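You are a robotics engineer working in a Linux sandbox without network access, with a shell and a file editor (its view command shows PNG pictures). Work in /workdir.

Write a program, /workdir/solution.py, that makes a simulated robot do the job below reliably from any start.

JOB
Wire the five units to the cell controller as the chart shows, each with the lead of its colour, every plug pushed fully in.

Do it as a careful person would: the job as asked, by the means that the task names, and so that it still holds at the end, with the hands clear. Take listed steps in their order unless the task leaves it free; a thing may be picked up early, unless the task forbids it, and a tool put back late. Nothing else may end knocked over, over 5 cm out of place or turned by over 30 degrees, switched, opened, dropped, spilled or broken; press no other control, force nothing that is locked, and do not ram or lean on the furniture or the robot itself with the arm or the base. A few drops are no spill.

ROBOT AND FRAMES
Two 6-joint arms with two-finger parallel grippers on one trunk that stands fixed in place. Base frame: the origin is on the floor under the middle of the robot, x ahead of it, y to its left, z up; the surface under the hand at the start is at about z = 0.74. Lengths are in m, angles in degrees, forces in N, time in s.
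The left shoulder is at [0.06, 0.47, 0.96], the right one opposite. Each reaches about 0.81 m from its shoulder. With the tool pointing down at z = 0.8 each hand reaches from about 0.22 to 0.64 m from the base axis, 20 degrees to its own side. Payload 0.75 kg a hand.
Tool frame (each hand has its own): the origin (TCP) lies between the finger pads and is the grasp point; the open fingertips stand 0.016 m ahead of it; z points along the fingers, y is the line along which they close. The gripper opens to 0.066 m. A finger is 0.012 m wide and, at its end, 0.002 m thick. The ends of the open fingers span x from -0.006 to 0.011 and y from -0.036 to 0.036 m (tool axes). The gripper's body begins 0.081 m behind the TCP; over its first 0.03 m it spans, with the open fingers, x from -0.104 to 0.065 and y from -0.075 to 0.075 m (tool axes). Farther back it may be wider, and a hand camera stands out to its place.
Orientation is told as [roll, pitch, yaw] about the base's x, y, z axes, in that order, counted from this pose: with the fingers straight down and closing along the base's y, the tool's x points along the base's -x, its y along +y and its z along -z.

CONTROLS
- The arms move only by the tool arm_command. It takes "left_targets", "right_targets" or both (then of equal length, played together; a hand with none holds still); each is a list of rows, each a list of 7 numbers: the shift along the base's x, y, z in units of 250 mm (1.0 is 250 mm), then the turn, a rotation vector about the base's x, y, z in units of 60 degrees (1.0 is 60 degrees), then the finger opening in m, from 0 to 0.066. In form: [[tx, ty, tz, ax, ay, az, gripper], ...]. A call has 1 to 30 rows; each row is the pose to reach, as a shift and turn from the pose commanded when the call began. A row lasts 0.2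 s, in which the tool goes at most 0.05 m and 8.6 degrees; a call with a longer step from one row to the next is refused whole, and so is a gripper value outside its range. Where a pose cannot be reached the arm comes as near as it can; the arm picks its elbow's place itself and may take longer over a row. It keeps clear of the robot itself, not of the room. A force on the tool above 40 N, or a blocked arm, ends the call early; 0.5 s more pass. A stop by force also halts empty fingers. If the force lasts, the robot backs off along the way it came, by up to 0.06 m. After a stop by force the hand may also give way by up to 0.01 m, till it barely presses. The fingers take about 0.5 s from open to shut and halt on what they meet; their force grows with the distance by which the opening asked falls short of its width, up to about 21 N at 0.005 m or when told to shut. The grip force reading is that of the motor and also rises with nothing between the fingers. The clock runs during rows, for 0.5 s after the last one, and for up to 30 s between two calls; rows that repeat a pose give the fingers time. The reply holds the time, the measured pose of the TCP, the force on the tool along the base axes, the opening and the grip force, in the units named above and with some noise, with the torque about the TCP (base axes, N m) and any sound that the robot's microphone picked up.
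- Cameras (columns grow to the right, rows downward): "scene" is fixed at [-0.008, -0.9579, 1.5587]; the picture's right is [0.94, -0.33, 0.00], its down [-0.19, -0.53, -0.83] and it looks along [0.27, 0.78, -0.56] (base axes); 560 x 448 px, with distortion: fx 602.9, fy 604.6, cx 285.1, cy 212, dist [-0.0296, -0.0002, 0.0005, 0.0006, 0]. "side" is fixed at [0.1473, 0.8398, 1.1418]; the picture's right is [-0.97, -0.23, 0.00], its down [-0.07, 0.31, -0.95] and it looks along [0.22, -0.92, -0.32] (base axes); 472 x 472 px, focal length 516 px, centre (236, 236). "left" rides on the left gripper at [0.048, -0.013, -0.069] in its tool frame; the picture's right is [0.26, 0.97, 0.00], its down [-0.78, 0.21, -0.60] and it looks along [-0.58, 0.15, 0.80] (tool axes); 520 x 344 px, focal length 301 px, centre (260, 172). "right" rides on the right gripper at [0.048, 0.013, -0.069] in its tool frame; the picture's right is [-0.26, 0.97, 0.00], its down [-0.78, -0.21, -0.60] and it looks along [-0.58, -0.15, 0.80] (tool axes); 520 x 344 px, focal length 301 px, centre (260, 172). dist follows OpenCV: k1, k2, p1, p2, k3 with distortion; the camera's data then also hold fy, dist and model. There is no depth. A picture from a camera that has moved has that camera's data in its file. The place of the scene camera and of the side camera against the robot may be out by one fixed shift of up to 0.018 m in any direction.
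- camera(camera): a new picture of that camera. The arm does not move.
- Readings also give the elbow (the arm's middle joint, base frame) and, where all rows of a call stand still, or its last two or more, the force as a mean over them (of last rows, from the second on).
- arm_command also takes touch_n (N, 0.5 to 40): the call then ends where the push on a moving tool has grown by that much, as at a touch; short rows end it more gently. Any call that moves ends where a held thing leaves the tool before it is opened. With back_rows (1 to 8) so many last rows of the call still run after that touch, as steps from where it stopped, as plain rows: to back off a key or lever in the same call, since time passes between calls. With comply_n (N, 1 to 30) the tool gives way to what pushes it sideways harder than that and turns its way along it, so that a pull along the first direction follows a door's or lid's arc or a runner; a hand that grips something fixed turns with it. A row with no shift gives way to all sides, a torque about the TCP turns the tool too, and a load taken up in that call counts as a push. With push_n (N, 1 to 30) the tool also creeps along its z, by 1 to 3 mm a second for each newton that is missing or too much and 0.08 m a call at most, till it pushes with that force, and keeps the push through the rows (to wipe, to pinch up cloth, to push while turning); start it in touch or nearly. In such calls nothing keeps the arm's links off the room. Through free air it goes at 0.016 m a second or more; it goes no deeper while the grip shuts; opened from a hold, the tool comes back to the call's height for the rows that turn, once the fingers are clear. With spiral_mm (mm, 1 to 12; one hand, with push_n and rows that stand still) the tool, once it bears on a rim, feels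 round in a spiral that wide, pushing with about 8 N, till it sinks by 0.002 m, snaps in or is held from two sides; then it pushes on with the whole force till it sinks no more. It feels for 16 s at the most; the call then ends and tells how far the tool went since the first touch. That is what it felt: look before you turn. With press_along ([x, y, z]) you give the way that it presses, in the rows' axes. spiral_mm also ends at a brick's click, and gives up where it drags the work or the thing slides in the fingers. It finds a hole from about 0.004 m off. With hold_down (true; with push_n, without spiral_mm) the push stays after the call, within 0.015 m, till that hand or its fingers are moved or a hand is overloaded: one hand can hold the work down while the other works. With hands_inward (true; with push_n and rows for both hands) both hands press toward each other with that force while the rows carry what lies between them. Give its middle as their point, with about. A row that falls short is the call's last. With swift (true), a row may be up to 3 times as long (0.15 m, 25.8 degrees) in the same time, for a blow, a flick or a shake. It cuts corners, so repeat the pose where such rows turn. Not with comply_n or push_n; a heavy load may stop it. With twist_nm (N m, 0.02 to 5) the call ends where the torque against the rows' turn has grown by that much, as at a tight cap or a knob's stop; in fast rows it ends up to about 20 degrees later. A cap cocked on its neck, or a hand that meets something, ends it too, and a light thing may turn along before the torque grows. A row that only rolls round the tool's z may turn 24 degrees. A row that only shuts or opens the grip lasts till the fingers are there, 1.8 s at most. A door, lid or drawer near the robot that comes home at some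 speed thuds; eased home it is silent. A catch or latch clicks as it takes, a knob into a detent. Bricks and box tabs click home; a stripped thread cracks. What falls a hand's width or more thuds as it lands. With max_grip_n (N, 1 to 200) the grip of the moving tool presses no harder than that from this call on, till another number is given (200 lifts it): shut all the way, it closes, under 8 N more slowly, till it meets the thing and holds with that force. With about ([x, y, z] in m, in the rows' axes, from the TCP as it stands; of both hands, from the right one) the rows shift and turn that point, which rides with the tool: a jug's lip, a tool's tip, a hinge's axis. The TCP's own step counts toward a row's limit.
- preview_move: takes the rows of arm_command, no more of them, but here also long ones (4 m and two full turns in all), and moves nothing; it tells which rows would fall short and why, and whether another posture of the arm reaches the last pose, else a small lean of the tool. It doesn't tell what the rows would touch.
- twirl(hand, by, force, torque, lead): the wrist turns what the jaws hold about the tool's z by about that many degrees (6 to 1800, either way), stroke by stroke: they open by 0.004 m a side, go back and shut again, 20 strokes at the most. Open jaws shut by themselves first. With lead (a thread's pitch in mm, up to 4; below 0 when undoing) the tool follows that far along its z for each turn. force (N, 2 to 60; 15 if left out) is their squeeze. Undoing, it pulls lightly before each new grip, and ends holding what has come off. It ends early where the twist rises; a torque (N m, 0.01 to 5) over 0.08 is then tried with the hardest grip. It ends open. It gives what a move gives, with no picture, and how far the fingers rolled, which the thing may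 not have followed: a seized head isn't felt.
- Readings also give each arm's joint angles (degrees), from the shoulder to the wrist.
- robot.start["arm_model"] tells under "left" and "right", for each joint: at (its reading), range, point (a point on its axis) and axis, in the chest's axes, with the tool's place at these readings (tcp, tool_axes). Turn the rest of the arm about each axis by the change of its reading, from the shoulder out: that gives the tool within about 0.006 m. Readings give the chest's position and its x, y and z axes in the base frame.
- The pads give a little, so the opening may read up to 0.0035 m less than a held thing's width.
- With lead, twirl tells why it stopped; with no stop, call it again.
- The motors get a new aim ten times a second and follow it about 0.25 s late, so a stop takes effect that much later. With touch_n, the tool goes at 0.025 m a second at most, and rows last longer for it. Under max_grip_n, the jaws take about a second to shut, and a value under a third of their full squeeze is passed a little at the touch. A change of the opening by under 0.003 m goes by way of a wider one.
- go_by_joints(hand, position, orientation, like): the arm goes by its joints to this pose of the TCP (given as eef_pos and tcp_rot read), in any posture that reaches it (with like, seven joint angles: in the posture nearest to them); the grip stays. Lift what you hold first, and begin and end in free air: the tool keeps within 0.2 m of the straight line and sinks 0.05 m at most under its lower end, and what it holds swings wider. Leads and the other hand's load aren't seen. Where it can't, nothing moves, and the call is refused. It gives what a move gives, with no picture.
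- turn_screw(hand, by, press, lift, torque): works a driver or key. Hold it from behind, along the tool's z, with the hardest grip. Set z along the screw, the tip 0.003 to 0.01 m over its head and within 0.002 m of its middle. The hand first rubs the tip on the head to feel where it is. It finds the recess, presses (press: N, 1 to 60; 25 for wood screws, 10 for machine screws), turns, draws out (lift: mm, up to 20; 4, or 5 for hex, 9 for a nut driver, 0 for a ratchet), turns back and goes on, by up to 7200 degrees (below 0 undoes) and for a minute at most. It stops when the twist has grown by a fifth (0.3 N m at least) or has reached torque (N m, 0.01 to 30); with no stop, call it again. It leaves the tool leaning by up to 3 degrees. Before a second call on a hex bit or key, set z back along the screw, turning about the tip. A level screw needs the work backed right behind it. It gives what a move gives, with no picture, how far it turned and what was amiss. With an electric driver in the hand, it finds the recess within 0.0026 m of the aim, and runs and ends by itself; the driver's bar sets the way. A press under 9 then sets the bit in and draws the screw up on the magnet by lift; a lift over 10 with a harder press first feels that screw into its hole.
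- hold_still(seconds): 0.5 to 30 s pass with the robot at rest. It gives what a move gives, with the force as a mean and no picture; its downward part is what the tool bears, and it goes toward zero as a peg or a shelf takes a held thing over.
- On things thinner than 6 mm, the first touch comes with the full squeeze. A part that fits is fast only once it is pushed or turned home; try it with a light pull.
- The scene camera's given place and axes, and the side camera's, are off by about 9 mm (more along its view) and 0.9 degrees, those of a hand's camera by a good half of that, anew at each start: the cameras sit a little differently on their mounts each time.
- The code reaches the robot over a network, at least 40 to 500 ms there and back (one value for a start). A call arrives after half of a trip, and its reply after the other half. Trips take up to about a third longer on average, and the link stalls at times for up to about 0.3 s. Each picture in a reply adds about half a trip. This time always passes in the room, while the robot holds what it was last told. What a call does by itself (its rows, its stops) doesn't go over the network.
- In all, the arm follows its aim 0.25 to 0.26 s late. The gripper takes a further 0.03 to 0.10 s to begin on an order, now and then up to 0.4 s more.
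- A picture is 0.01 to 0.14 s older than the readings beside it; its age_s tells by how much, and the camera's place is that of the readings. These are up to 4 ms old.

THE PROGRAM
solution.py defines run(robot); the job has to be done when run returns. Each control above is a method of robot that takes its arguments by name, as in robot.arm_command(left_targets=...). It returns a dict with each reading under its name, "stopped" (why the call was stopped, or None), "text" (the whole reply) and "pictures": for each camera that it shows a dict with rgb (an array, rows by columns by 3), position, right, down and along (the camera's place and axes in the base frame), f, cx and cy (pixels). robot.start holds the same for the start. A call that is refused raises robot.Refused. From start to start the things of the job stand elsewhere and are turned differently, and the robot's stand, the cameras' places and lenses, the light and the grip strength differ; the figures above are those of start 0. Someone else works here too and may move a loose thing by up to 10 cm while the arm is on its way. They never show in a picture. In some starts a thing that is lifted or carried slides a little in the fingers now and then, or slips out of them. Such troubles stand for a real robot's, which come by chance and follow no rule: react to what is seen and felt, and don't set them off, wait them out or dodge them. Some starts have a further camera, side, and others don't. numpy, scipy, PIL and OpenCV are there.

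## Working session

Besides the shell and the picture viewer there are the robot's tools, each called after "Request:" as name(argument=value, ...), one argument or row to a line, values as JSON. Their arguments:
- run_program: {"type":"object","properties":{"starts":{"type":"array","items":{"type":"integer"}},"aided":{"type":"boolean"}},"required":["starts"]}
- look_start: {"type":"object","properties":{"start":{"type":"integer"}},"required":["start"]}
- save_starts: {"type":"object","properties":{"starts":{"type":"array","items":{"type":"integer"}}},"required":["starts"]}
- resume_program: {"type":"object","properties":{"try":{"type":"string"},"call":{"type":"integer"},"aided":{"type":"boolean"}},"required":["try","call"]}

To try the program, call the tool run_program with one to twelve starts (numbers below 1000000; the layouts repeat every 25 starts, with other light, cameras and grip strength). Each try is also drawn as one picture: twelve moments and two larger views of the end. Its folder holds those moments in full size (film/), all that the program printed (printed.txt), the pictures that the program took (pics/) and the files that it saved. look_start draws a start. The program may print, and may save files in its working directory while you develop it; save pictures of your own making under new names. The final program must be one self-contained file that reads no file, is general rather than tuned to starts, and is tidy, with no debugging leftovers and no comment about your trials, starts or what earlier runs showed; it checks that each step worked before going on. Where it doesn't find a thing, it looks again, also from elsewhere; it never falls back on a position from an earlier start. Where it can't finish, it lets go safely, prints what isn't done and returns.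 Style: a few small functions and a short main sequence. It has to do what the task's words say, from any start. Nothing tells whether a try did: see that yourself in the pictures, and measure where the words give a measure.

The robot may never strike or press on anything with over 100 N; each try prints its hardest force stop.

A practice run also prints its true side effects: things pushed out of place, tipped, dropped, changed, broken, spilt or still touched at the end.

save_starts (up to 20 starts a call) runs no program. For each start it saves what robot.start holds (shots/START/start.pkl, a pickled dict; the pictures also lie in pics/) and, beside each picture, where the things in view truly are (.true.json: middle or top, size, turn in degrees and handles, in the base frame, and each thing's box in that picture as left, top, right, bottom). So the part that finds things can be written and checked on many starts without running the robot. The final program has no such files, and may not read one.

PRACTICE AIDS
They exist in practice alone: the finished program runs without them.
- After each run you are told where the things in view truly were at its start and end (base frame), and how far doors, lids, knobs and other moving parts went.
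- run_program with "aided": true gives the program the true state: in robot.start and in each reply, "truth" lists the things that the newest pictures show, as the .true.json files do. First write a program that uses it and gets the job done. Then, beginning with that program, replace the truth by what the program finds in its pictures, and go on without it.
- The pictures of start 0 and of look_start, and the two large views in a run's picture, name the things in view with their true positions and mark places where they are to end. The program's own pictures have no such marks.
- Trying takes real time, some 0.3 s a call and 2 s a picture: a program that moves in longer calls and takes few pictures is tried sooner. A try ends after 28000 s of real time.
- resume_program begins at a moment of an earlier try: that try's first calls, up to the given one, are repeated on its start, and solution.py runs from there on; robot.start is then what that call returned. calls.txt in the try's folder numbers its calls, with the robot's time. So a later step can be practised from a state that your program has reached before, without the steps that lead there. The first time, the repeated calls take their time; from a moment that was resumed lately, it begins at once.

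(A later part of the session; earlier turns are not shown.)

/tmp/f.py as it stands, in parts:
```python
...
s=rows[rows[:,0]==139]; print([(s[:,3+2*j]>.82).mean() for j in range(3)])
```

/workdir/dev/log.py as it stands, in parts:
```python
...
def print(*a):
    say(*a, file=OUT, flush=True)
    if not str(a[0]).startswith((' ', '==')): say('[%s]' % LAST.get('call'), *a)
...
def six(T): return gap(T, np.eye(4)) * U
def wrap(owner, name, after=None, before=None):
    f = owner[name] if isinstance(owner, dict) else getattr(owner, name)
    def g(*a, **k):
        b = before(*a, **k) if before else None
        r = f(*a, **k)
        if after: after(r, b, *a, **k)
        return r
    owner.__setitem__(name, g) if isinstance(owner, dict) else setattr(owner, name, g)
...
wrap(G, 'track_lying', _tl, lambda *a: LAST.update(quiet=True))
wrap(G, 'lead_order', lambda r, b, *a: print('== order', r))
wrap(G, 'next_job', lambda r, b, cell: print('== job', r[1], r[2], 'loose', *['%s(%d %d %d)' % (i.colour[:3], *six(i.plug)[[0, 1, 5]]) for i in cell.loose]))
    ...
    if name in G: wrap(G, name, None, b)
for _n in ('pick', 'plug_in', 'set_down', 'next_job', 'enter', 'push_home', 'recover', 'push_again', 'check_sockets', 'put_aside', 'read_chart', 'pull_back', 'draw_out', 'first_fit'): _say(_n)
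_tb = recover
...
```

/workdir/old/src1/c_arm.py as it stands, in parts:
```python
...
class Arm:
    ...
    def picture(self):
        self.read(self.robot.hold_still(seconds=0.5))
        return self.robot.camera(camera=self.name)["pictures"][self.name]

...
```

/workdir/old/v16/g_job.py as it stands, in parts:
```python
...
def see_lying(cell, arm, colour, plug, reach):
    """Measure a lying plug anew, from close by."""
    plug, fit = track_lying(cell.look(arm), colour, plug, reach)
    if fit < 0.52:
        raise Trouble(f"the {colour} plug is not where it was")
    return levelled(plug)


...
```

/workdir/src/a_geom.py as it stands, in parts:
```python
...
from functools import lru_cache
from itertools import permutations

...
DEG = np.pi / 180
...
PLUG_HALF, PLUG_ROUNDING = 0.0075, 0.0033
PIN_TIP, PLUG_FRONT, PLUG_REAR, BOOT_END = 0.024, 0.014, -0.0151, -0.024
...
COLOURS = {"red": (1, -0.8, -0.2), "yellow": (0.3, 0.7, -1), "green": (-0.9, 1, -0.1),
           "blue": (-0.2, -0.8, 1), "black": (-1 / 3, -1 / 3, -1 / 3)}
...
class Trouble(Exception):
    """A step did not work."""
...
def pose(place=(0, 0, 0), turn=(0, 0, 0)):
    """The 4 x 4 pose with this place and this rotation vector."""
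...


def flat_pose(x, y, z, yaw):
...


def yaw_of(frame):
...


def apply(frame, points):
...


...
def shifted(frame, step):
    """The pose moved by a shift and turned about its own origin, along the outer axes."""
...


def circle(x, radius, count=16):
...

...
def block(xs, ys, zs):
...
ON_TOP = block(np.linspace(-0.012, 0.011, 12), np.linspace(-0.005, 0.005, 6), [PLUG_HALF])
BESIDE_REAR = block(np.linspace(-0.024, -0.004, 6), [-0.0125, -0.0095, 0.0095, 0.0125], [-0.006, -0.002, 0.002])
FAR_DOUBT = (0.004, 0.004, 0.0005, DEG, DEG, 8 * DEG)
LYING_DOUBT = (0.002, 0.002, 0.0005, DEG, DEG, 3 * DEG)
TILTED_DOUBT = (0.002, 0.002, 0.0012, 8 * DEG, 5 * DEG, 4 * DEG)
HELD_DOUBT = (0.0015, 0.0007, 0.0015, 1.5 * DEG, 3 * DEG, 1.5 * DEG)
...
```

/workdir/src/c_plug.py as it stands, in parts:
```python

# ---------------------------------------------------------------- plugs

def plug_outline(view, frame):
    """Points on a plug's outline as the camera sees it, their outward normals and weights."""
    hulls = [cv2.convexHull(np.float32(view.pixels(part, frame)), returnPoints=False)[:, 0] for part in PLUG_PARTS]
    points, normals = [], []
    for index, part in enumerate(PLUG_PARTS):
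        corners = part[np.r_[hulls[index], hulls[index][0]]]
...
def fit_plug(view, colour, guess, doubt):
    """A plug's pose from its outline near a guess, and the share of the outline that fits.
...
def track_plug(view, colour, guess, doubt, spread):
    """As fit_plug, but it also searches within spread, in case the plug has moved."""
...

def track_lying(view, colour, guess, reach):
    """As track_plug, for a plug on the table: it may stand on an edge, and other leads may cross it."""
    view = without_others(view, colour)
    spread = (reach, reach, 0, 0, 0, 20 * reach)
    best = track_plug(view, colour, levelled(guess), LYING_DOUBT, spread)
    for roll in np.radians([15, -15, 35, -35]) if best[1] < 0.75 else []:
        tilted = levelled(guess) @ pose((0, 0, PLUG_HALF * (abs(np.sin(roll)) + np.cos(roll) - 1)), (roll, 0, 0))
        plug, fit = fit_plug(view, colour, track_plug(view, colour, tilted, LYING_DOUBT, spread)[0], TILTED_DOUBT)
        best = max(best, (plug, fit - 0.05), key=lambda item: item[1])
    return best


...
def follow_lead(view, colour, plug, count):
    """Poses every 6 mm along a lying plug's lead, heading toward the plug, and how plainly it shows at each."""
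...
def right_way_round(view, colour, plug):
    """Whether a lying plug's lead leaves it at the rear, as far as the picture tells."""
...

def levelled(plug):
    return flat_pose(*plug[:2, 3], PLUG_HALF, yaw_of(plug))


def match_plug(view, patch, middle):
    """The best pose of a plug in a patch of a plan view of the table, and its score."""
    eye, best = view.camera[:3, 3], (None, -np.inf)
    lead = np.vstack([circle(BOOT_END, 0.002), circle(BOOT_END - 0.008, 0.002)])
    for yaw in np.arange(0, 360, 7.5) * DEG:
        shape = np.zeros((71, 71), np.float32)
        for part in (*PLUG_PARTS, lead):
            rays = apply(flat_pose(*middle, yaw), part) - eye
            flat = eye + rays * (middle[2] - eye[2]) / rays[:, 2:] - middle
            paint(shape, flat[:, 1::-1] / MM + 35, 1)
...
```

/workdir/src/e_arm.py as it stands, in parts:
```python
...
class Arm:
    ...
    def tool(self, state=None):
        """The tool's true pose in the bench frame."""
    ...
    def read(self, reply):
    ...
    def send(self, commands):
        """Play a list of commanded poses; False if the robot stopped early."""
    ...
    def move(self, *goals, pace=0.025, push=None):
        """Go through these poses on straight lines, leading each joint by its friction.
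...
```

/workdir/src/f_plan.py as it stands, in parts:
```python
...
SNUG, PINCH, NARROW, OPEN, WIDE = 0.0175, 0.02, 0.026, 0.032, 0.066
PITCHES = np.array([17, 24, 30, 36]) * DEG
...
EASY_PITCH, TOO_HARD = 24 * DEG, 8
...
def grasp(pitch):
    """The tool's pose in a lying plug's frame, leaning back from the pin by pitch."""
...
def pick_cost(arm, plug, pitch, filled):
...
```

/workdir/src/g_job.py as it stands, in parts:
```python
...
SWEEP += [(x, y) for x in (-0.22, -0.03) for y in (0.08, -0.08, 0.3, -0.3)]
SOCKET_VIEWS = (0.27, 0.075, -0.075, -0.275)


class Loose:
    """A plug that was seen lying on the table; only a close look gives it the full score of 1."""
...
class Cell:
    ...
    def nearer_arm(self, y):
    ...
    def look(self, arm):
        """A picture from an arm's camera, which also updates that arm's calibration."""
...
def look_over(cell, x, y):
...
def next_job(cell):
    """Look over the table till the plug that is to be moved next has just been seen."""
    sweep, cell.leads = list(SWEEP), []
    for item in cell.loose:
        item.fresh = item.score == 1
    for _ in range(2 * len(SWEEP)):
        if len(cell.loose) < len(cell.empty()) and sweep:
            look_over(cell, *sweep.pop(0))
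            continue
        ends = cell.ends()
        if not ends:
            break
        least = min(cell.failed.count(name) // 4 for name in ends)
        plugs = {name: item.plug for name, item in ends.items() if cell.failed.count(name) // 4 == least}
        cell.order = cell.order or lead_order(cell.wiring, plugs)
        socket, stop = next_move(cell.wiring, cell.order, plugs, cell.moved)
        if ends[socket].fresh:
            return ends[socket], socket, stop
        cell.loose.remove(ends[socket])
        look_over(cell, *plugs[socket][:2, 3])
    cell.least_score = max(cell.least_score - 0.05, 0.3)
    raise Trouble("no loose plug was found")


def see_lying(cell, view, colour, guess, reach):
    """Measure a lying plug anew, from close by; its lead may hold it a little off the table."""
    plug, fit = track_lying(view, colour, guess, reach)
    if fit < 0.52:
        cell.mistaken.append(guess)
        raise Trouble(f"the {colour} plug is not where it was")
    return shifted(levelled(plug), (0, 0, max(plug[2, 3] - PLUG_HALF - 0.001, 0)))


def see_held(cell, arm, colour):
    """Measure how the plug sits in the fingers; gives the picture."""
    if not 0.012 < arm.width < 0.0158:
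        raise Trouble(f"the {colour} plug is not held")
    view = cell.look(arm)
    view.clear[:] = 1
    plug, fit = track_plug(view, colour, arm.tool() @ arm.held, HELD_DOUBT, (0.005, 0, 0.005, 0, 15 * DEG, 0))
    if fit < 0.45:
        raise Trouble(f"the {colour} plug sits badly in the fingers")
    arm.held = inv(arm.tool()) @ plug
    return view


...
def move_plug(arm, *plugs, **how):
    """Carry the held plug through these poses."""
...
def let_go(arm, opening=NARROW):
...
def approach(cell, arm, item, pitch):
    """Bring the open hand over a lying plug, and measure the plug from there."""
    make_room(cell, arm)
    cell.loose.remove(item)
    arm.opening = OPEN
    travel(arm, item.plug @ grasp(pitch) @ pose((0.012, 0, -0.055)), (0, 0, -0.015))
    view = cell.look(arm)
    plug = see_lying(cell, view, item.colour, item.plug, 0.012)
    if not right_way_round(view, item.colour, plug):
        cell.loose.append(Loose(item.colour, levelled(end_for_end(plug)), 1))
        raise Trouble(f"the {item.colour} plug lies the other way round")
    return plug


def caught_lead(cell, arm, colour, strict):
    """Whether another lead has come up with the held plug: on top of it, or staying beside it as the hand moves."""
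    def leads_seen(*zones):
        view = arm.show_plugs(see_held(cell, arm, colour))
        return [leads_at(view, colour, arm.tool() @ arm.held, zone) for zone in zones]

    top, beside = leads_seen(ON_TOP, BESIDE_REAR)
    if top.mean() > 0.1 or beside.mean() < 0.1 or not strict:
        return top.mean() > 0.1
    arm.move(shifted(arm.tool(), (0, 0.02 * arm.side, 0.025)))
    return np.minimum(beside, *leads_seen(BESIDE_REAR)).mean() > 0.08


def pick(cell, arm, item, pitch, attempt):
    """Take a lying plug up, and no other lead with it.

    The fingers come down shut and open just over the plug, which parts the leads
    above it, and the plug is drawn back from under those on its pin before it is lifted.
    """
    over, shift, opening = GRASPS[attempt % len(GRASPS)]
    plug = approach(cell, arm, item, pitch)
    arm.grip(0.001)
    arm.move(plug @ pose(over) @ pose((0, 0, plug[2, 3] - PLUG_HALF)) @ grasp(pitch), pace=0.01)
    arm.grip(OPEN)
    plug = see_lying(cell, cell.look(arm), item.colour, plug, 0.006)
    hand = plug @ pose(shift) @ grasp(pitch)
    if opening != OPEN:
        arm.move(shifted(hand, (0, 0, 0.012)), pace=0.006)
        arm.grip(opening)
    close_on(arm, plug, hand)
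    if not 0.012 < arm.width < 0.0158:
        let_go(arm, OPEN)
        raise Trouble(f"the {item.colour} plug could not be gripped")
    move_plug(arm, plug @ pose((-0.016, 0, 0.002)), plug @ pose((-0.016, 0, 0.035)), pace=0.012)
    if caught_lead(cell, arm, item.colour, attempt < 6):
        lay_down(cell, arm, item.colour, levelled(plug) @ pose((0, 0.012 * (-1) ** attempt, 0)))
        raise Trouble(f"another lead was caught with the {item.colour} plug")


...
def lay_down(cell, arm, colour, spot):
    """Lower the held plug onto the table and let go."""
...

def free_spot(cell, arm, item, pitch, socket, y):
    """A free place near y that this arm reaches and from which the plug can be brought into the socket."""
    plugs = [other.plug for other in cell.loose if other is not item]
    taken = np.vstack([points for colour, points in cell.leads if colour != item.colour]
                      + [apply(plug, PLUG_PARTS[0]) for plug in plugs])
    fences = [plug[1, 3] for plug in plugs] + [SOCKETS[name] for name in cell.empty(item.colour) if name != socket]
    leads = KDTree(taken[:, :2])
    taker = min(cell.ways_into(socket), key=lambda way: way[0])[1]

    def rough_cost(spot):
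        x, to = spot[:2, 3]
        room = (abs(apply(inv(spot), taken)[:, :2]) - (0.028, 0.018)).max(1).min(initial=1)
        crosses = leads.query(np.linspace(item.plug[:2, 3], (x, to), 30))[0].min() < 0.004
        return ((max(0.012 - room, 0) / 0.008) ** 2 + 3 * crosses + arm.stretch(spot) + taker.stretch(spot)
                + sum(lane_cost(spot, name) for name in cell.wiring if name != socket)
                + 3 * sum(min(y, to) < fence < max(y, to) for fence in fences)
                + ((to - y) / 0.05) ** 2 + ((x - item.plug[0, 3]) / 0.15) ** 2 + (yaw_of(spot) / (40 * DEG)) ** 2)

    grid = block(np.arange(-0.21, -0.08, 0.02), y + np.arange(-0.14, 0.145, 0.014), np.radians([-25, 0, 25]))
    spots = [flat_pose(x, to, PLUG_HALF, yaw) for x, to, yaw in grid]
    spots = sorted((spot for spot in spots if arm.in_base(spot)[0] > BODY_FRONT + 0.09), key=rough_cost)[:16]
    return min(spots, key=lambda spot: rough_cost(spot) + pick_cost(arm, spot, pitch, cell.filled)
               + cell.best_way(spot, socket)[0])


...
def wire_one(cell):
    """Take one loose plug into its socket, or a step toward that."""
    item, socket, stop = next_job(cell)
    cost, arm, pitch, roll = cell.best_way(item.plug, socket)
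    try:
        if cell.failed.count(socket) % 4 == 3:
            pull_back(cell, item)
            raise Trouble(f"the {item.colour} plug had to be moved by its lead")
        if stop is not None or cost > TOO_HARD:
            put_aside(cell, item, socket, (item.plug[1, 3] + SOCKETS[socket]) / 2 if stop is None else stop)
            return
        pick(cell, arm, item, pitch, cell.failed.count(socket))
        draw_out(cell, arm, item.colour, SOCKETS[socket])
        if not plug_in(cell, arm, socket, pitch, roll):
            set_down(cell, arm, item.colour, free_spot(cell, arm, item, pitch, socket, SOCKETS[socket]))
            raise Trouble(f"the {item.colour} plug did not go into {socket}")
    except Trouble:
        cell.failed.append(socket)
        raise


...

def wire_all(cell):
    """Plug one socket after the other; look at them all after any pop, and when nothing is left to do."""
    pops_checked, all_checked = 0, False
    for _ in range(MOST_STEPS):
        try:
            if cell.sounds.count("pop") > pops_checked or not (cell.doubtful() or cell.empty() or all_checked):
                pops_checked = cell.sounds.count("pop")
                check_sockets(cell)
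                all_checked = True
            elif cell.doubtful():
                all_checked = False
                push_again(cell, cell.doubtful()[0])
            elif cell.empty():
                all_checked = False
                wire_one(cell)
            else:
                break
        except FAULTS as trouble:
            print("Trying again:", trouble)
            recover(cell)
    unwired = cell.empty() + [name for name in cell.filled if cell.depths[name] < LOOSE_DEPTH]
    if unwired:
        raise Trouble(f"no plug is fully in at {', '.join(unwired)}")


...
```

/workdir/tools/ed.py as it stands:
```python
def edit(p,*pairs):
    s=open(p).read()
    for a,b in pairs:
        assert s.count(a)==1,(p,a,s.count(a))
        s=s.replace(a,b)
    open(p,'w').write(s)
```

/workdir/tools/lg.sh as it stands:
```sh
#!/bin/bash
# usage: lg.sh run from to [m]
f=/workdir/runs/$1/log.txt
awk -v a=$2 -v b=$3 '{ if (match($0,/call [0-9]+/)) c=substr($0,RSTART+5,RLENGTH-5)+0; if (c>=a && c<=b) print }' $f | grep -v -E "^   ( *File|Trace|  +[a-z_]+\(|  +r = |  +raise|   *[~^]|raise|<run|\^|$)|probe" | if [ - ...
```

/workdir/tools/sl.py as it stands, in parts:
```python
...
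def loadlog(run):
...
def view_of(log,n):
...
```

```bash
cd /workdir && cat > /tmp/e.py <<'EOF'
exec(open('tools/ed.py').read())
edit('src/a_geom.py',
('''BESIDE_REAR = block(np.linspace(-0.024, -0.004, 6), [-0.0125, -0.0095, 0.0095, 0.0125], [-0.006, -0.002, 0.002])
''','''BESIDE = block(np.linspace(-0.015, -0.003, 7), [-0.0095, 0.0095], np.linspace(-0.006, 0.002, 5))
'''),
('from itertools import permutations','from itertools import combinations, permutations'))
edit('src/c_plug.py',
('''def track_lying(view, colour, guess, reach):
    """As track_plug, for a plug on the table: it may stand on an edge, and other leads may cross it."""
''','''def resting(plug, roll, dip):
    """The pose of a plug at this place that touches the table, rolled about its pin and nose down by dip."""
    plug = levelled(plug) @ pose(turn=(0, dip, 0)) @ pose(turn=(roll, 0, 0))
    corners = np.vstack([block([PLUG_REAR, PLUG_FRONT], *[[-PLUG_HALF, PLUG_HALF]] * 2), circle(PIN_TIP, 0.002)])
    return shifted(plug, (0, 0, -apply(plug, corners)[:, 2].min()))


def track_lying(view, colour, guess, reach):
    """As track_plug, for a plug on the table: its lead may hold it aslant, and other leads may cross it."""
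'''),
('''    for roll in np.radians([15, -15, 35, -35]) if best[1] < 0.75 else []:
        tilted = levelled(guess) @ pose((0, 0, PLUG_HALF * (abs(np.sin(roll)) + np.cos(roll) - 1)), (roll, 0, 0))
        plug, fit = fit_plug(view, colour, track_plug(view, colour, tilted, LYING_DOUBT, spread)[0], TILTED_DOUBT)
        best = max(best, (plug, fit - 0.05), key=lambda item: item[1])
    return best
''','''    for roll, dip in np.radians(SLANTS):
        if best[1] < (0.62 if dip else 0.75):
            plug = track_plug(view, colour, resting(guess, roll, dip), LYING_DOUBT, spread)[0]
            plug, fit = fit_plug(view, colour, plug, TILTED_DOUBT)
            best = max(best, (plug, fit - (0.12 if dip else 0.05)), key=lambda item: item[1])
    return best
'''),
('''def levelled(plug):
    return flat_pose(*plug[:2, 3], PLUG_HALF, yaw_of(plug))
''','''def levelled(plug):
    return flat_pose(*plug[:2, 3], PLUG_HALF, yaw_of(plug))


def dip_of(plug):
    return np.arcsin(-plug[2, 0])


def upright(plug):
    """A lying plug's pose as the fingers take it: not rolled, and level unless it hangs nose down."""
    frame = shifted(levelled(plug), (0, 0, max(plug[2, 3] - PLUG_HALF - 0.001, 0)))
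    return frame @ pose(turn=(0, dip_of(plug) * (dip_of(plug) > 15 * DEG), 0))
'''),
('''# ---------------------------------------------------------------- plugs

''','''# ---------------------------------------------------------------- plugs

# Rolls and dips (degrees) at which a plug may rest on the table.
SLANTS = [(15, 0), (-15, 0), (35, 0), (-35, 0)] + [(roll, dip) for dip in (22, 40, 58) for roll in (0, 30, -30)]


'''))
edit('src/g_job.py',
('''    """Measure a lying plug anew, from close by; its lead may hold it a little off the table."""''',
 '''    """Measure a lying plug anew, from close by."""'''),
('''    return shifted(levelled(plug), (0, 0, max(plug[2, 3] - PLUG_HALF - 0.001, 0)))
''','''    return plug
'''),
('''    """Measure how the plug sits in the fingers; gives the picture."""
    if not 0.012 < arm.width < 0.0158:
        raise Trouble(f"the {colour} plug is not held")
    view = cell.look(arm)
    view.clear[:] = 1
    plug, fit = track_plug(view, colour, arm.tool() @ arm.held, HELD_DOUBT, (0.005, 0, 0.005, 0, 15 * DEG, 0))
    if fit < 0.45:
''','''    """Measure how the plug sits in the fingers, leaving out a roll between them; gives the picture."""
    def track(roll):
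        guess = arm.tool() @ arm.held @ pose(turn=(roll, 0, 0))
        plug, fit = track_plug(view, colour, guess, HELD_DOUBT, (0.005, 0, 0.005, 0, 15 * DEG, 0))
        return plug @ pose(turn=(-roll, 0, 0)), fit

    if not LEAST_WIDTH < arm.width < EDGE_WIDTH:
        raise Trouble(f"the {colour} plug is not held")
    view = cell.look(arm)
    view.clear[:] = 1
    rolls = [0] if arm.width < FLAT_WIDTH else np.radians([12, -12, 23, -23, 34, -34, 45])
    plug, fit = max(map(track, rolls), key=lambda item: item[1])
    if fit < 0.45:
'''),
('''SOCKET_VIEWS = (0.27, 0.075, -0.075, -0.275)
''','''SOCKET_VIEWS = (0.27, 0.075, -0.075, -0.275)
# The opening of fingers that hold a plug: at least, and at most by its faces or by its edges.
LEAST_WIDTH, FLAT_WIDTH, EDGE_WIDTH = 0.012, 0.0158, 0.0208
'''),
('''        least = min(cell.failed.count(name) // 4 for name in ends)
        plugs = {name: item.plug for name, item in ends.items() if cell.failed.count(name) // 4 == least}
''','''        least = min(cell.failed.count(name) // 6 for name in ends)
        plugs = {name: item.plug for name, item in ends.items() if cell.failed.count(name) // 6 == least}
'''),
('''        if cell.failed.count(socket) % 4 == 3:''','''        if cell.failed.count(socket) % 6 == 3:'''),
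('''    plug = see_lying(cell, view, item.colour, item.plug, 0.012)
    if not right_way_round(view, item.colour, plug):
''','''    plug = upright(see_lying(cell, view, item.colour, item.plug, 0.012))
    if dip_of(plug) > dip_of(item.plug) + 14 * DEG:
        cell.loose.append(Loose(item.colour, plug, 1))
        raise Trouble(f"the {item.colour} plug hangs nose down")
    if not right_way_round(view, item.colour, plug):
'''),
('''    top, beside = leads_seen(ON_TOP, BESIDE_REAR)
    if top.mean() > 0.1 or beside.mean() < 0.1 or not strict:
        return top.mean() > 0.1
    arm.move(shifted(arm.tool(), (0, 0.02 * arm.side, 0.025)))
    return np.minimum(beside, *leads_seen(BESIDE_REAR)).mean() > 0.08
''','''    top, beside = leads_seen(ON_TOP, BESIDE)
    for step in ((0, 0.025, 0.02), (0, -0.05, 0.005)):
        if top.mean() > 0.1 or beside.mean() < 0.05 or not strict:
            return top.mean() > 0.1
        arm.move(shifted(arm.tool(), step))
        beside = np.minimum(beside, *leads_seen(BESIDE))
    return beside.mean() > 0.05
'''),
('''    plug = see_lying(cell, cell.look(arm), item.colour, plug, 0.006)
    hand = plug @ pose(shift) @ grasp(pitch)
    if opening != OPEN:
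''','''    seen = see_lying(cell, cell.look(arm), item.colour, plug, 0.006)
    plug, on_edge = upright(seen), abs(seen[2, 1]) > 0.15
    hand = plug @ pose(shift) @ grasp(pitch)
    if opening == SNUG and not on_edge:
'''),
('''    if not 0.012 < arm.width < 0.0158:
        let_go(arm, OPEN)
''','''    if not LEAST_WIDTH < arm.width < (EDGE_WIDTH if on_edge else FLAT_WIDTH):
        let_go(arm, OPEN)
'''),
('''attempt < 6):''','''attempt < 5):'''),
('''def free_spot(cell, arm, item, pitch, socket, y):''','''def lay_anew(cell, colour):
    """Lift a loose lead by one plug till it hangs clear of all others, and lay it down on top of them."""
    def aloft(x, y, height):
        share = min(height / 0.5, 1)
        return flat_pose(x, y, height, -25 * DEG * share * arm.side) @ pose(turn=(0, -55 * DEG * share, 0))

    ends = [item for item in cell.loose if item.colour == colour]
    arm = cell.nearer_arm(np.mean([item.plug[1, 3] for item in ends]))
    inner, outer = sorted(ends, key=lambda item: item.plug[1, 3] * arm.side)
    ways = [(pick_cost(arm, item.plug, pitch, {}) + (item is outer), item, pitch) for item in ends for pitch in PITCHES]
    cost, item, pitch = min(ways, key=lambda way: way[0])
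    if cost > TOO_HARD:
        return
    near, far = inner.plug[1, 3], outer.plug[1, 3]
    pick(cell, arm, item, pitch, 0)
    cell.loose = [other for other in cell.loose if other not in ends]
    move_plug(arm, aloft(-0.15, far, 0.3), aloft(-0.1, far, 0.58), aloft(-0.03, far, 0.53), pace=0.018)
    arm.send([arm.command] * 15)
    move_plug(arm, aloft(-0.22, far, 0.32), aloft(-0.22, near, 0.22), aloft(-0.11, near, 0.05), pace=0.012)
    see_held(cell, arm, colour)
    lay_down(cell, arm, colour, flat_pose(-0.1, near, PLUG_HALF, 0))


def crossing_pairs(cell):
    """The pairs of loose leads that touch, found by following each lead from its plugs."""
    paths = {}
    for colour in COLOURS:
        plugs = [item.plug for item in cell.loose if item.colour == colour]
        view = look_over(cell, *np.mean([apply(plug, (-0.08, 0, 0)) for plug in plugs], 0)[:2])
        paths[colour] = [spot[:2, 3] for plug in plugs for spot in (plug, *follow_lead(view, colour, plug, 38)[0])]
    return [(one, other) for one, other in combinations(paths, 2)
            if KDTree(paths[one]).query(paths[other])[0].min() < 0.005]


def untangle(cell):
    """Leads that cross may be linked, and would pull each other out: lay one of each pair anew."""
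    next_job(cell)
    pairs = crossing_pairs(cell)
    while pairs:
        colour = max(cell.order, key=lambda name: sum(name in pair for pair in pairs))
        pairs = [pair for pair in pairs if colour not in pair]
        lay_anew(cell, colour)


def free_spot(cell, arm, item, pitch, socket, y):'''),
('''        wire_all(cell)
''','''        untangle(cell)
        wire_all(cell)
'''))
edit('dev/log.py',("'draw_out', 'first_fit')","'draw_out', 'first_fit', 'lay_anew')"),
("wrap(G, 'lead_order'","wrap(G, 'crossing_pairs', lambda r, b, *a: print('PAIRS', r))\nwrap(G, 'lead_order'"))
EOF
python /tmp/e.py; cat > dev/short.py <<'EOF'
def wire_all(cell):
    for y in (0.25, 0.08, -0.08, -0.25):
        look_over(cell, -0.17, y)
    print('LOOSE', *['%s(%d %d %d)' % (i.colour[:3], *six(i.plug)[[0, 1, 5]]) for i in cell.loose])
EOF
cat tools/build.sh; cat > /tmp/t.py <<'EOF'
exec(open('tools/sl.py').read().split("if __name__")[0])
log=loadlog('runs/018_start138'); ims=[]
for n,r in ((150,.012),(153,.012),(97,.012),(98,.006),(101,.006)):
    v,e=view_of(log,n); c,_,_,_,g=e['plugs'][0]; t=time.time(); p,f=track_lying(v,c,g,r); print(p[:3,3]*1000,yaw_of(p)/DEG,dip_of(p)/DEG,p[2,1],f,time.time()-t)
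EOF
python /tmp/t.py
```

```text
#!/bin/bash
# usage: build.sh [extra files]
cd /workdir; cat src/[a-y]_*.py "$@" > solution.py; python -m py_compile solution.py && wc -l solution.py
[-104.3  279.9   19.1] -179.55267132632517 44.839614280773795 -0.33093686008067413 0.7411790140950821 4.315086126327515
[-105.8  279.6   17.9] -177.40021885474656 40.464567404432046 -0.31083553539067343 0.7021547348419878 3.368095874786377
[-147.8   19.1    8.2] 6.747664786464134 2.0857349259256113 -0.6102596252100464 0.9014616832917718 1.0682098865509033
[-147.1   19.1    7.5] 6.88849815274508 1.6415002669660141 0.7752638074945105 0.915639948606028 1.6044678688049316
[-145.1   15.9    7.7] -2.1445171604525686 1.327040420174153 0.6940185017522609 0.8856940070168191 0.8364467620849609
```

```bash
cd /workdir && tools/build.sh dev/log.py dev/short.py
```

```text
1733 solution.py
```

Request:
run_program(
  starts=[127,128,133,138,139,129,149,123],
  aided=true,
)

```text
start 127: the program ran to its end; ended at 194 s after 72 calls; force stops 0; side effects: none; picture: runs/019_start127/film.png
truly, at the start (base frame, m): blue lead middle [0.273, 0.205, 0.743]; blue plug middle [0.378, 0.292, 0.747], turned -64.0 degrees; blue plug middle [0.407, 0.227, 0.747], turned -66.0 degrees; red lead middle [0.298, 0.117, 0.744]; red plug middle [0.446, 0.175, 0.747], turned -79.0 degrees; red plug middle [0.406, 0.101, 0.747], turned -69.0 degrees; black lead middle [0.35, 0.016, 0.743]; black plug middle [0.484, 0.029, 0.747], turned -91.0 degrees; black plug middle [0.477, -0.038, 0.747], turned -104.0 degrees; yellow lead middle [0.321, -0.187, 0.743]; yellow plug middle [0.456, -0.167, 0.747], turned -97.0 degrees; yellow plug middle [0.448, -0.236, 0.747], turned -97.0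 degrees; green lead middle [0.302, -0.386, 0.743]; green plug middle [0.422, -0.32, 0.747], turned -76.0 degrees; green plug middle [0.438, -0.388, 0.747], turned -76.0 degrees
truly, at the end (base frame, m): blue lead middle [0.281, 0.17, 0.744]; blue plug middle [0.38, 0.291, 0.747], turned -52.0 degrees; blue plug middle [0.411, 0.16, 0.749], turned -103.0 degrees; red lead middle [0.328, 0.139, 0.746]; red plug middle [0.461, 0.148, 0.747], turned -119.0 degrees; red plug middle [0.45, 0.101, 0.75], turned -89.0 degrees; black lead middle [0.402, 0.092, 0.748]; black plug middle [0.479, 0.009, 0.747], turned 50.0 degrees; black plug middle [0.449, -0.032, 0.748], turned 11.0 degrees; yellow lead middle [0.321, -0.187, 0.743]; yellow plug middle [0.456, -0.167, 0.747], turned -97.0 degrees; yellow plug middle [0.448, -0.236, 0.747], turned -97.0 degrees; green lead middle [0.302, -0.386, 0.743]; green plug middle [0.422, -0.32, 0.747], turned -76.0 degrees; green plug middle [0.438, -0.388, 0.747], turned -76.0 degrees
[42] PAIRS [('red', 'blue'), ('red', 'black')]
[72] LOOSE red(-84 168 -29) red(-94 119 4) yel(-96 -216 -5) yel(-89 -147 -6) gre(-106 -368 13) gre(-123 -300 13) blu(-165 311 38) blu(-137 246 23) bla(-67 -17 -13) bla(-95 -12 -79)
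sim s 194 calls 72 real s 434 cpu 77

start 128: the program ran to its end; ended at 231 s after 96 calls; force stops 1, the hardest at 239 N; side effects: none; picture: runs/019_start128/film.png
truly, at the start (base frame, m): blue lead middle [0.31, 0.21, 0.744]; blue plug middle [0.429, 0.275, 0.747], turned -76.0 degrees; blue plug middle [0.447, 0.207, 0.747], turned -78.0 degrees; red lead middle [0.336, 0.151, 0.743]; red plug middle [0.468, 0.116, 0.747], turned -120.0 degrees; red plug middle [0.432, 0.055, 0.747], turned -119.0 degrees; black lead middle [0.385, -0.117, 0.744]; black plug middle [0.499, -0.047, 0.747], turned -71.0 degrees; black plug middle [0.521, -0.113, 0.747], turned -71.0 degrees; yellow lead middle [0.275, -0.107, 0.742]; yellow plug middle [0.406, -0.07, 0.747], turned -89.0 degrees; yellow plug middle [0.407, -0.14, 0.747], turned -89.0 degrees; green lead middle [0.337, -0.448, 0.743]; green plug middle [0.422, -0.341, 0.747], turned -53.0 degrees; green plug middle [0.464, -0.397, 0.747], turned -53.0 degrees; wiring chart middle [0.76, 0.036, 0.873], turned -82.0 degrees
truly, at the end (base frame, m): blue lead middle [0.322, 0.234, 0.744]; blue plug middle [0.462, 0.257, 0.747], turned -92.0 degrees; blue plug middle [0.445, 0.209, 0.747], turned -90.0 degrees; red lead middle [0.336, 0.151, 0.743]; red plug middle [0.468, 0.116, 0.747], turned -120.0 degrees; red plug middle [0.432, 0.055, 0.747], turned -119.0 degrees; black lead middle [0.378, -0.109, 0.744]; black plug middle [0.487, -0.031, 0.747], turned 93.0 degrees; black plug middle [0.521, -0.113, 0.747], turned -71.0 degrees; yellow lead middle [0.317, -0.103, 0.746]; yellow plug middle [0.446, -0.07, 0.748], turned -90.0 degrees; yellow plug middle [0.448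, -0.142, 0.751], turned -88.0 degrees; green lead middle [0.337, -0.448, 0.743]; green plug middle [0.422, -0.341, 0.747], turned -53.0 degrees; green plug middle [0.464, -0.397, 0.747], turned -53.0 degrees
[42] PAIRS [('red', 'blue'), ('yellow', 'black')]
[52] STOP stopped in row 2 (right hand): the force on the tool passed its limit at 239 N (the readings are from after the stop); the commanded pose is now the measured one
[96] LOOSE red(-76 185 -30) red(-112 126 -28) yel(-94 -77 3) yel(-98 0 2) gre(-81 -326 36) gre(-123 -271 34) blu(-83 326 -1) blu(-100 278 0) bla(-57 39 3) bla(-22 -43 18)
sim s 231 calls 96 real s 529 cpu 88

start 133: the program ran to its end; ended at 179 s after 71 calls; force stops 0; side effects: none; picture: runs/019_start133/film.png
truly, at the start (base frame, m): blue lead middle [0.312, 0.369, 0.743]; blue plug middle [0.447, 0.351, 0.747], turned -113.0 degrees; blue plug middle [0.42, 0.286, 0.747], turned -113.0 degrees; red lead middle [0.298, 0.202, 0.743]; red plug middle [0.431, 0.232, 0.747], turned -92.0 degrees; red plug middle [0.429, 0.162, 0.747], turned -92.0 degrees; black lead middle [0.374, 0.095, 0.743]; black plug middle [0.517, 0.108, 0.747], turned -120.0 degrees; black plug middle [0.482, 0.047, 0.747], turned -120.0 degrees; yellow lead middle [0.376, -0.086, 0.743]; yellow plug middle [0.489, -0.009, 0.747], turned -70.0 degrees; yellow plug middle [0.513, -0.075, 0.747], turned -71.0 degrees; green lead middle [0.361, -0.205, 0.743]; green plug middle [0.496, -0.184, 0.747], turned -96.0 degrees; green plug middle [0.488, -0.254, 0.747], turned -96.0 degrees; wiring chart middle [0.746, 0.068, 0.873], turned -81.0 degrees
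truly, at the end (base frame, m): blue lead middle [0.312, 0.369, 0.743]; blue plug middle [0.447, 0.351, 0.747], turned -113.0 degrees; blue plug middle [0.42, 0.286, 0.747], turned -113.0 degrees; red lead middle [0.298, 0.202, 0.743]; red plug middle [0.431, 0.232, 0.747], turned -92.0 degrees; red plug middle [0.429, 0.162, 0.747], turned -92.0 degrees; black lead middle [0.374, 0.095, 0.743]; black plug middle [0.517, 0.108, 0.747], turned -120.0 degrees; black plug middle [0.482, 0.047, 0.747], turned -120.0 degrees; yellow lead middle [0.442, -0.159, 0.743]; yellow plug middle [0.492, -0.011, 0.747], turned -28.0 degrees; yellow plug middle [0.524, -0.083, 0.747], turned -20.0 degrees; green lead middle [0.312, -0.195, 0.743]; green plug middle [0.445, -0.184, 0.748], turned -91.0 degrees; green plug middle [0.44, -0.228, 0.749], turned -89.0 degrees
[40] PAIRS [('yellow', 'green')]
[71] LOOSE red(-114 201 -2) red(-116 132 -1) yel(-32 -104 22) yel(-52 -40 59) gre(-101 -257 1) gre(-100 -213 0) blu(-125 256 -22) blu(-98 321 -21) bla(-62 16 -30) bla(-27 77 -29)
sim s 179 calls 71 real s 400 cpu 73

start 138: the program ran to its end; ended at 235 s after 95 calls; force stops 0; side effects: none; picture: runs/019_start138/film.png
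truly, at the start (base frame, m): blue lead middle [0.356, 0.252, 0.743]; blue plug middle [0.46, 0.34, 0.747], turned -65.0 degrees; blue plug middle [0.491, 0.276, 0.747], turned -64.0 degrees; red lead middle [0.313, 0.218, 0.743]; red plug middle [0.448, 0.203, 0.748], turned -109.0 degrees; red plug middle [0.423, 0.138, 0.747], turned -111.0 degrees; black lead middle [0.373, 0.0, 0.743]; black plug middle [0.476, 0.018, 0.747], turned -62.0 degrees; black plug middle [0.509, -0.044, 0.747], turned -62.0 degrees; yellow lead middle [0.285, -0.056, 0.743]; yellow plug middle [0.419, -0.081, 0.747], turned -115.0 degrees; yellow plug middle [0.389, -0.144, 0.747], turned -115.0 degrees; green lead middle [0.343, -0.348, 0.743]; green plug middle [0.437, -0.249, 0.747], turned -58.0 degrees; green plug middle [0.474, -0.309, 0.747], turned -58.0 degrees; wiring chart middle [0.729, 0.125, 0.873], turned -93.0 degrees
truly, at the end (base frame, m): blue lead middle [0.333, 0.304, 0.745]; blue plug middle [0.479, 0.329, 0.747], turned -91.0 degrees; blue plug middle [0.449, 0.278, 0.75], turned -88.0 degrees; red lead middle [0.4, 0.281, 0.744]; red plug middle [0.428, 0.19, 0.747], turned 26.0 degrees; red plug middle [0.399, 0.129, 0.748], turned -5.0 degrees; black lead middle [0.372, 0.0, 0.743]; black plug middle [0.476, 0.018, 0.747], turned -62.0 degrees; black plug middle [0.509, -0.043, 0.747], turned -63.0 degrees; yellow lead middle [0.334, -0.112, 0.743]; yellow plug middle [0.446, -0.08, 0.747], turned -90.0 degrees; yellow plug middle [0.484, -0.136, 0.747], turned -85.0 degrees; green lead middle [0.343, -0.348, 0.743]; green plug middle [0.437, -0.249, 0.747], turned -58.0 degrees; green plug middle [0.474, -0.309, 0.747], turned -58.0 degrees
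[42] PAIRS [('red', 'blue'), ('yellow', 'black')]
[95] LOOSE red(-145 98 -94) red(-96 172 -19) yel(-61 -165 7) yel(-99 -110 0) gre(-109 -280 31) gre(-71 -340 31) blu(-65 298 0) blu(-95 247 2) bla(-68 -11 28) bla(-35 -73 27)
sim s 235 calls 95 real s 494 cpu 82

start 139: the program ran to its end; ended at 167 s after 72 calls; force stops 0; side effects: none; picture: runs/019_start139/film.png
truly, at the start (base frame, m): blue lead middle [0.335, 0.186, 0.743]; blue plug middle [0.433, 0.28, 0.747], turned -61.0 degrees; blue plug middle [0.467, 0.219, 0.747], turned -61.0 degrees; red lead middle [0.269, -0.022, 0.742]; red plug middle [0.367, 0.074, 0.747], turned -60.0 degrees; red plug middle [0.401, 0.013, 0.747], turned -60.0 degrees; black lead middle [0.325, -0.16, 0.743]; black plug middle [0.423, -0.066, 0.747], turned -61.0 degrees; black plug middle [0.457, -0.127, 0.747], turned -61.0 degrees; yellow lead middle [0.363, -0.245, 0.744]; yellow plug middle [0.491, -0.195, 0.747], turned -85.0 degrees; yellow plug middle [0.496, -0.265, 0.747], turned -85.0 degrees; green lead middle [0.351, -0.411, 0.743]; green plug middle [0.479, -0.365, 0.747], turned -85.0 degrees; green plug middle [0.485, -0.435, 0.747], turned -85.0 degrees
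truly, at the end (base frame, m): blue lead middle [0.335, 0.186, 0.743]; blue plug middle [0.433, 0.28, 0.747], turned -61.0 degrees; blue plug middle [0.467, 0.219, 0.747], turned -61.0 degrees; red lead middle [0.269, -0.022, 0.742]; red plug middle [0.367, 0.074, 0.747], turned -60.0 degrees; red plug middle [0.401, 0.013, 0.747], turned -60.0 degrees; black lead middle [0.325, -0.16, 0.743]; black plug middle [0.423, -0.066, 0.747], turned -61.0 degrees; black plug middle [0.457, -0.127, 0.747], turned -61.0 degrees; yellow lead middle [0.338, -0.229, 0.744]; yellow plug middle [0.446, -0.195, 0.747], turned -89.0 degrees; yellow plug middle [0.49, -0.241, 0.747], turned -81.0 degrees; green lead middle [0.351, -0.411, 0.743]; green plug middle [0.479, -0.365, 0.747], turned -85.0 degrees; green plug middle [0.485, -0.435, 0.747], turned -85.0 degrees
[39] PAIRS [('yellow', 'black')]
[72] LOOSE red(-143 82 31) red(-177 144 32) yel(-99 -125 1) yel(-55 -170 7) gre(-60 -364 3) gre(-66 -295 3) blu(-111 350 28) blu(-78 288 27) bla(-121 4 28) bla(-87 -57 28)
sim s 167 calls 72 real s 379 cpu 69

start 129: the program ran to its end; ended at 234 s after 95 calls; force stops 0; side effects: none; picture: runs/019_start129/film.png
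truly, at the start (base frame, m): blue lead middle [0.345, 0.177, 0.743]; blue plug middle [0.443, 0.272, 0.747], turned -63.0 degrees; blue plug middle [0.477, 0.211, 0.748], turned -62.0 degrees; red lead middle [0.354, 0.148, 0.743]; red plug middle [0.49, 0.152, 0.747], turned -102.0 degrees; red plug middle [0.474, 0.083, 0.747], turned -102.0 degrees; black lead middle [0.32, -0.049, 0.743]; black plug middle [0.455, -0.03, 0.747], turned -97.0 degrees; black plug middle [0.447, -0.1, 0.747], turned -97.0 degrees; yellow lead middle [0.332, -0.197, 0.743]; yellow plug middle [0.455, -0.14, 0.747], turned -80.0 degrees; yellow plug middle [0.467, -0.209, 0.748], turned -79.0 degrees; green lead middle [0.37, -0.264, 0.743]; green plug middle [0.505, -0.284, 0.747], turned -114.0 degrees; green plug middle [0.476, -0.348, 0.747], turned -113.0 degrees
truly, at the end (base frame, m): blue lead middle [0.336, 0.241, 0.744]; blue plug middle [0.489, 0.273, 0.747], turned -91.0 degrees; blue plug middle [0.446, 0.209, 0.747], turned -90.0 degrees; red lead middle [0.397, 0.216, 0.743]; red plug middle [0.5, 0.161, 0.747], turned -142.0 degrees; red plug middle [0.477, 0.085, 0.747], turned -135.0 degrees; black lead middle [0.32, -0.049, 0.743]; black plug middle [0.455, -0.03, 0.747], turned -97.0 degrees; black plug middle [0.447, -0.1, 0.747], turned -97.0 degrees; yellow lead middle [0.328, -0.175, 0.744]; yellow plug middle [0.445, -0.139, 0.747], turned -89.0 degrees; yellow plug middle [0.474, -0.198, 0.747], turned -85.0 degrees; green lead middle [0.388, -0.233, 0.743]; green plug middle [0.505, -0.284, 0.747], turned -116.0 degrees; green plug middle [0.478, -0.342, 0.747], turned -139.0 degrees
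[42] PAIRS [('red', 'blue'), ('yellow', 'green')]
[95] LOOSE red(-68 105 -44) red(-44 181 -50) yel(-71 -177 6) yel(-100 -118 2) gre(-40 -264 -21) gre(-69 -328 -24) blu(-56 292 0) blu(-97 228 1) bla(-97 -79 -7) bla(-89 -10 -7)
sim s 234 calls 95 real s 504 cpu 77

start 149: the program ran to its end; ended at 239 s after 101 calls; force stops 0; side effects: none; picture: runs/019_start149/film.png
truly, at the start (base frame, m): blue lead middle [0.268, 0.22, 0.743]; blue plug middle [0.346, 0.33, 0.748], turned -44.0 degrees; blue plug middle [0.392, 0.277, 0.747], turned -52.0 degrees; red lead middle [0.309, 0.235, 0.743]; red plug middle [0.443, 0.211, 0.747], turned -116.0 degrees; red plug middle [0.413, 0.147, 0.747], turned -113.0 degrees; black lead middle [0.369, -0.017, 0.743]; black plug middle [0.492, 0.039, 0.747], turned -85.0 degrees; black plug middle [0.504, -0.031, 0.747], turned -81.0 degrees; yellow lead middle [0.316, -0.042, 0.744]; yellow plug middle [0.447, -0.08, 0.747], turned -120.0 degrees; yellow plug middle [0.411, -0.14, 0.747], turned -119.0 degrees; green lead middle [0.385, -0.17, 0.743]; green plug middle [0.517, -0.201, 0.747], turned -119.0 degrees; green plug middle [0.485, -0.264, 0.747], turned -119.0 degrees
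truly, at the end (base frame, m): blue lead middle [0.343, 0.297, 0.744]; blue plug middle [0.469, 0.378, 0.747], turned -15.0 degrees; blue plug middle [0.446, 0.278, 0.748], turned -88.0 degrees; red lead middle [0.418, 0.305, 0.747]; red plug middle [0.463, 0.213, 0.747], turned 169.0 degrees; red plug middle [0.416, 0.15, 0.747], turned -149.0 degrees; black lead middle [0.369, -0.017, 0.743]; black plug middle [0.492, 0.039, 0.747], turned -85.0 degrees; black plug middle [0.504, -0.031, 0.747], turned -81.0 degrees; yellow lead middle [0.316, -0.092, 0.746]; yellow plug middle [0.446, -0.078, 0.748], turned -90.0 degrees; yellow plug middle [0.449, -0.138, 0.749], turned -130.0 degrees; green lead middle [0.385, -0.17, 0.743]; green plug middle [0.517, -0.201, 0.747], turned -119.0 degrees; green plug middle [0.485, -0.264, 0.747], turned -119.0 degrees
[48] PAIRS [('red', 'blue'), ('yellow', 'green'), ('yellow', 'black')]
[101] LOOSE red(-129 119 -58) red(-101 180 -24) yel(-94 -167 2) yel(-98 -107 2) gre(-60 -293 -26) gre(-27 -230 -26) blu(-98 248 2) blu(-75 348 77) bla(-51 9 4) bla(-39 -60 9)
sim s 239 calls 101 real s 520 cpu 91

start 123: the program ran to its end; ended at 200 s after 90 calls; force stops 0; side effects: none; picture: runs/019_start123/film.png
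truly, at the start (base frame, m): blue lead middle [0.314, 0.199, 0.744]; blue plug middle [0.415, 0.292, 0.747], turned -61.0 degrees; blue plug middle [0.445, 0.23, 0.747], turned -64.0 degrees; red lead middle [0.29, 0.118, 0.745]; red plug middle [0.415, 0.166, 0.748], turned -82.0 degrees; red plug middle [0.428, 0.097, 0.747], turned -86.0 degrees; black lead middle [0.361, 0.106, 0.743]; black plug middle [0.497, 0.129, 0.747], turned -96.0 degrees; black plug middle [0.486, 0.06, 0.747], turned -91.0 degrees; yellow lead middle [0.298, -0.175, 0.743]; yellow plug middle [0.428, -0.134, 0.747], turned -87.0 degrees; yellow plug middle [0.431, -0.204, 0.747], turned -87.0 degrees; green lead middle [0.36, -0.274, 0.743]; green plug middle [0.502, -0.257, 0.747], turned -117.0 degrees; green plug middle [0.47, -0.319, 0.747], turned -117.0 degrees; wiring chart middle [0.724, -0.04, 0.873], turned -92.0 degrees
truly, at the end (base frame, m): blue lead middle [0.32, 0.257, 0.743]; blue plug middle [0.459, 0.282, 0.747], turned -93.0 degrees; blue plug middle [0.445, 0.23, 0.747], turned -91.0 degrees; red lead middle [0.324, 0.135, 0.744]; red plug middle [0.415, 0.169, 0.747], turned -92.0 degrees; red plug middle [0.464, 0.19, 0.75], turned -55.0 degrees; black lead middle [0.336, 0.104, 0.746]; black plug middle [0.484, 0.103, 0.748], turned -98.0 degrees; black plug middle [0.446, 0.06, 0.747], turned -91.0 degrees; yellow lead middle [0.298, -0.175, 0.743]; yellow plug middle [0.428, -0.134, 0.747], turned -87.0 degrees; yellow plug middle [0.431, -0.204, 0.747], turned -87.0 degrees; green lead middle [0.36, -0.274, 0.743]; green plug middle [0.502, -0.257, 0.747], turned -117.0 degrees; green plug middle [0.47, -0.319, 0.747], turned -117.0 degrees
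[38] PAIRS [('red', 'blue'), ('red', 'black'), ('blue', 'black')]
[90] LOOSE red(-117 117 4) red(-127 186 -5) yel(-114 -183 3) yel(-117 -113 4) gre(-75 -299 -27) gre(-42 -236 -25) blu(-86 301 -1) blu(-100 249 0) bla(-98 79 -1) bla(-60 123 -7)
sim s 200 calls 90 real s 462 cpu 71
```

```bash
cd /workdir && tools/lg.sh 019_start128 40 62 m | cut -c1-170; sed -n 50,56p runs/019_start128/calls.txt | cut -c1-300
```

```text
 look 18 l call 40 seen 3 corr [-0.2  0.   0.3  0.  -0.   0. ] w 66.0
   survey red (-76 185 -30) 0.76
   survey blue (-115 345 13) 0.80 (-98 277 11) 0.71
     move r   [ 0.7  1.4 -1.5 -0.3  0.4 -0.6] q [96. 13. 80. 11.] F [5.5 5.1 2.4]
 look 19 r call 42 seen 7 corr [-0.1  0.3 -0.8 -0.  -0.1 -0.1] w 65.9
   survey yellow (-138 0 2) 0.69 (-137 -69 1) 0.71
   survey green (-123 -270 35) 0.51 (-81 -326 36) 0.67
   survey blue (-115 344 15) 0.76
   survey black (-45 23 19) 0.81 (-23 -42 18) 0.75
PAIRS [('red', 'blue'), ('yellow', 'black')]
== lay_anew t=101 call 42 yellow
== pick t=101 call 42 right ('yellow', [-138.0, -1.0, 3.0]) 24 0
     move r   [-3.4 -5.7 -5.7 -1.  -0.   0.7] q [ 93. -33.  43.  77.] F [-2.4 -4.2  4.6]
 look 20 r call 44 seen 3 corr [ 0.3 -0.4 -0.6 -0.  -0.1 -0. ] w 32.4
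   lying yellow [-137.9   -0.     7.2   -0.3    0.9    0.9] tip [-113.9    0.4    6.8] 0.93 d [ 0.5  1.1 -0.3 -0.3  0.9 -1.7] [0.406, -0.07, 0.747] -89.0 90
     grip 0.001 w 0.1
     move r   [-2.8  0.6 -1.6 -0.1  0.1  0.3] q [ 86. -32.  43.  75.] F [ -8.9 -12.3   3.6]
     grip 0.032 w 32.1
 look 21 r call 48 seen 2 corr [-0.   0.1  0.1 -0.  -0.  -0. ] w 32.1
   lying yellow [-137.8   -0.     7.1    0.3    1.1    0.6] tip [-113.8    0.2    6.7] 0.84 d [ 0.1 -0.  -0.4  0.3  1.1 -0.3] [0.406, -0.07, 0.747] -89.0 90
     move r   [ 1.5  0.4  1.1  0.2 -0.   0.1] q [ 85. -32.  42.  76.] F [ -8.3 -10.3   5.3]
     move r   [ 2.1 -0.6 -0.1  0.1 -0.2 -0.1] q [ 85. -33.  41.  77.] F [-0.5 -2.5  5.1]
     move r   [-0.7 -1.2 -0.6 -0.2  0.4 -0.4] q [ 85. -32.  42.  77.] F [ 0.8  0.9 -6.1]
STOP stopped in row 2 (right hand): the force on the tool passed its limit at 239 N (the readings are from after the stop); the commanded pose is now the measured one
     grip 0.0 w 13.7
     move r   [ 2.4  7.5  3.6  0.6  0.3 -0.1] q [ 86. -29.  46.  75.] F [-0.1  1.2 -8.6]
 look 22 r call 54 seen 1 corr [-0.1  0.  -0.1  0.  -0.1  0. ] w 13.7
   held yellow [-151.4    7.3   46.1    0.4    2.4   -0.5] tip [-127.4    7.    45.1] 0.83 d [-0.2 -0.1  0.  -0.2  2.2 -1.1] [0.392, -0.063, 0.787] -90.0 90
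     move r   [5.4 5.3 7.2 0.8 0.3 0.8] q [ 75. -38.  27.  35.] F [-4.5 -2.5  0.3]
     move r   [ -2.3 -10.    5.4  -0.6  -2.3  -0.1] q [ 90. -46.  40.  83.] F [ -8.2 -12.5   4. ]
 look 23 r call 60 seen 1 corr [-0.2 -0.4  0.3 -0.   0.   0.1] w 13.6
   held yellow [-112.6  -11.2   56.4   -0.7   -7.3    2.4] tip [-88.8 -10.2  59.4] 0.87 d [-0.7  0.1  0.5 -0.2  0.4 -0.1] [0.432, -0.081, 0.796] -87.0 99
     move r   [-1.1 -0.7  0.7  0.1  0.1 -0.1] q [ 80. -33.  42.  73.] F [-10.8 -12.5   4.9]
     move r   [ 1.1  0.7  0.1 -0.2 -0.3  0.4] q [ 80. -34.  41.  74.] F [ -9.2 -12.    6.3]
     move r  0 [-0.3  0.5  0.2  0.1  0.2 -0. ] q [ 80. -34.  41.  74.] F [-5.5 -9.2  0.2]
     grip 0.026 w 25.8
     move r   [ 1.5  1.1 -3.1 -0.5  0.1  0.1] q [ 83. -33.  44.  75.] F [ 9.9 13.7 -7.7]
50 119.4 s arm_command
51 120.4 s arm_command
52 122.1 s arm_command
53 123.9 s arm_command
54 124.0 s camera
55 131.6 s arm_command
56 133.5 s arm_command
```

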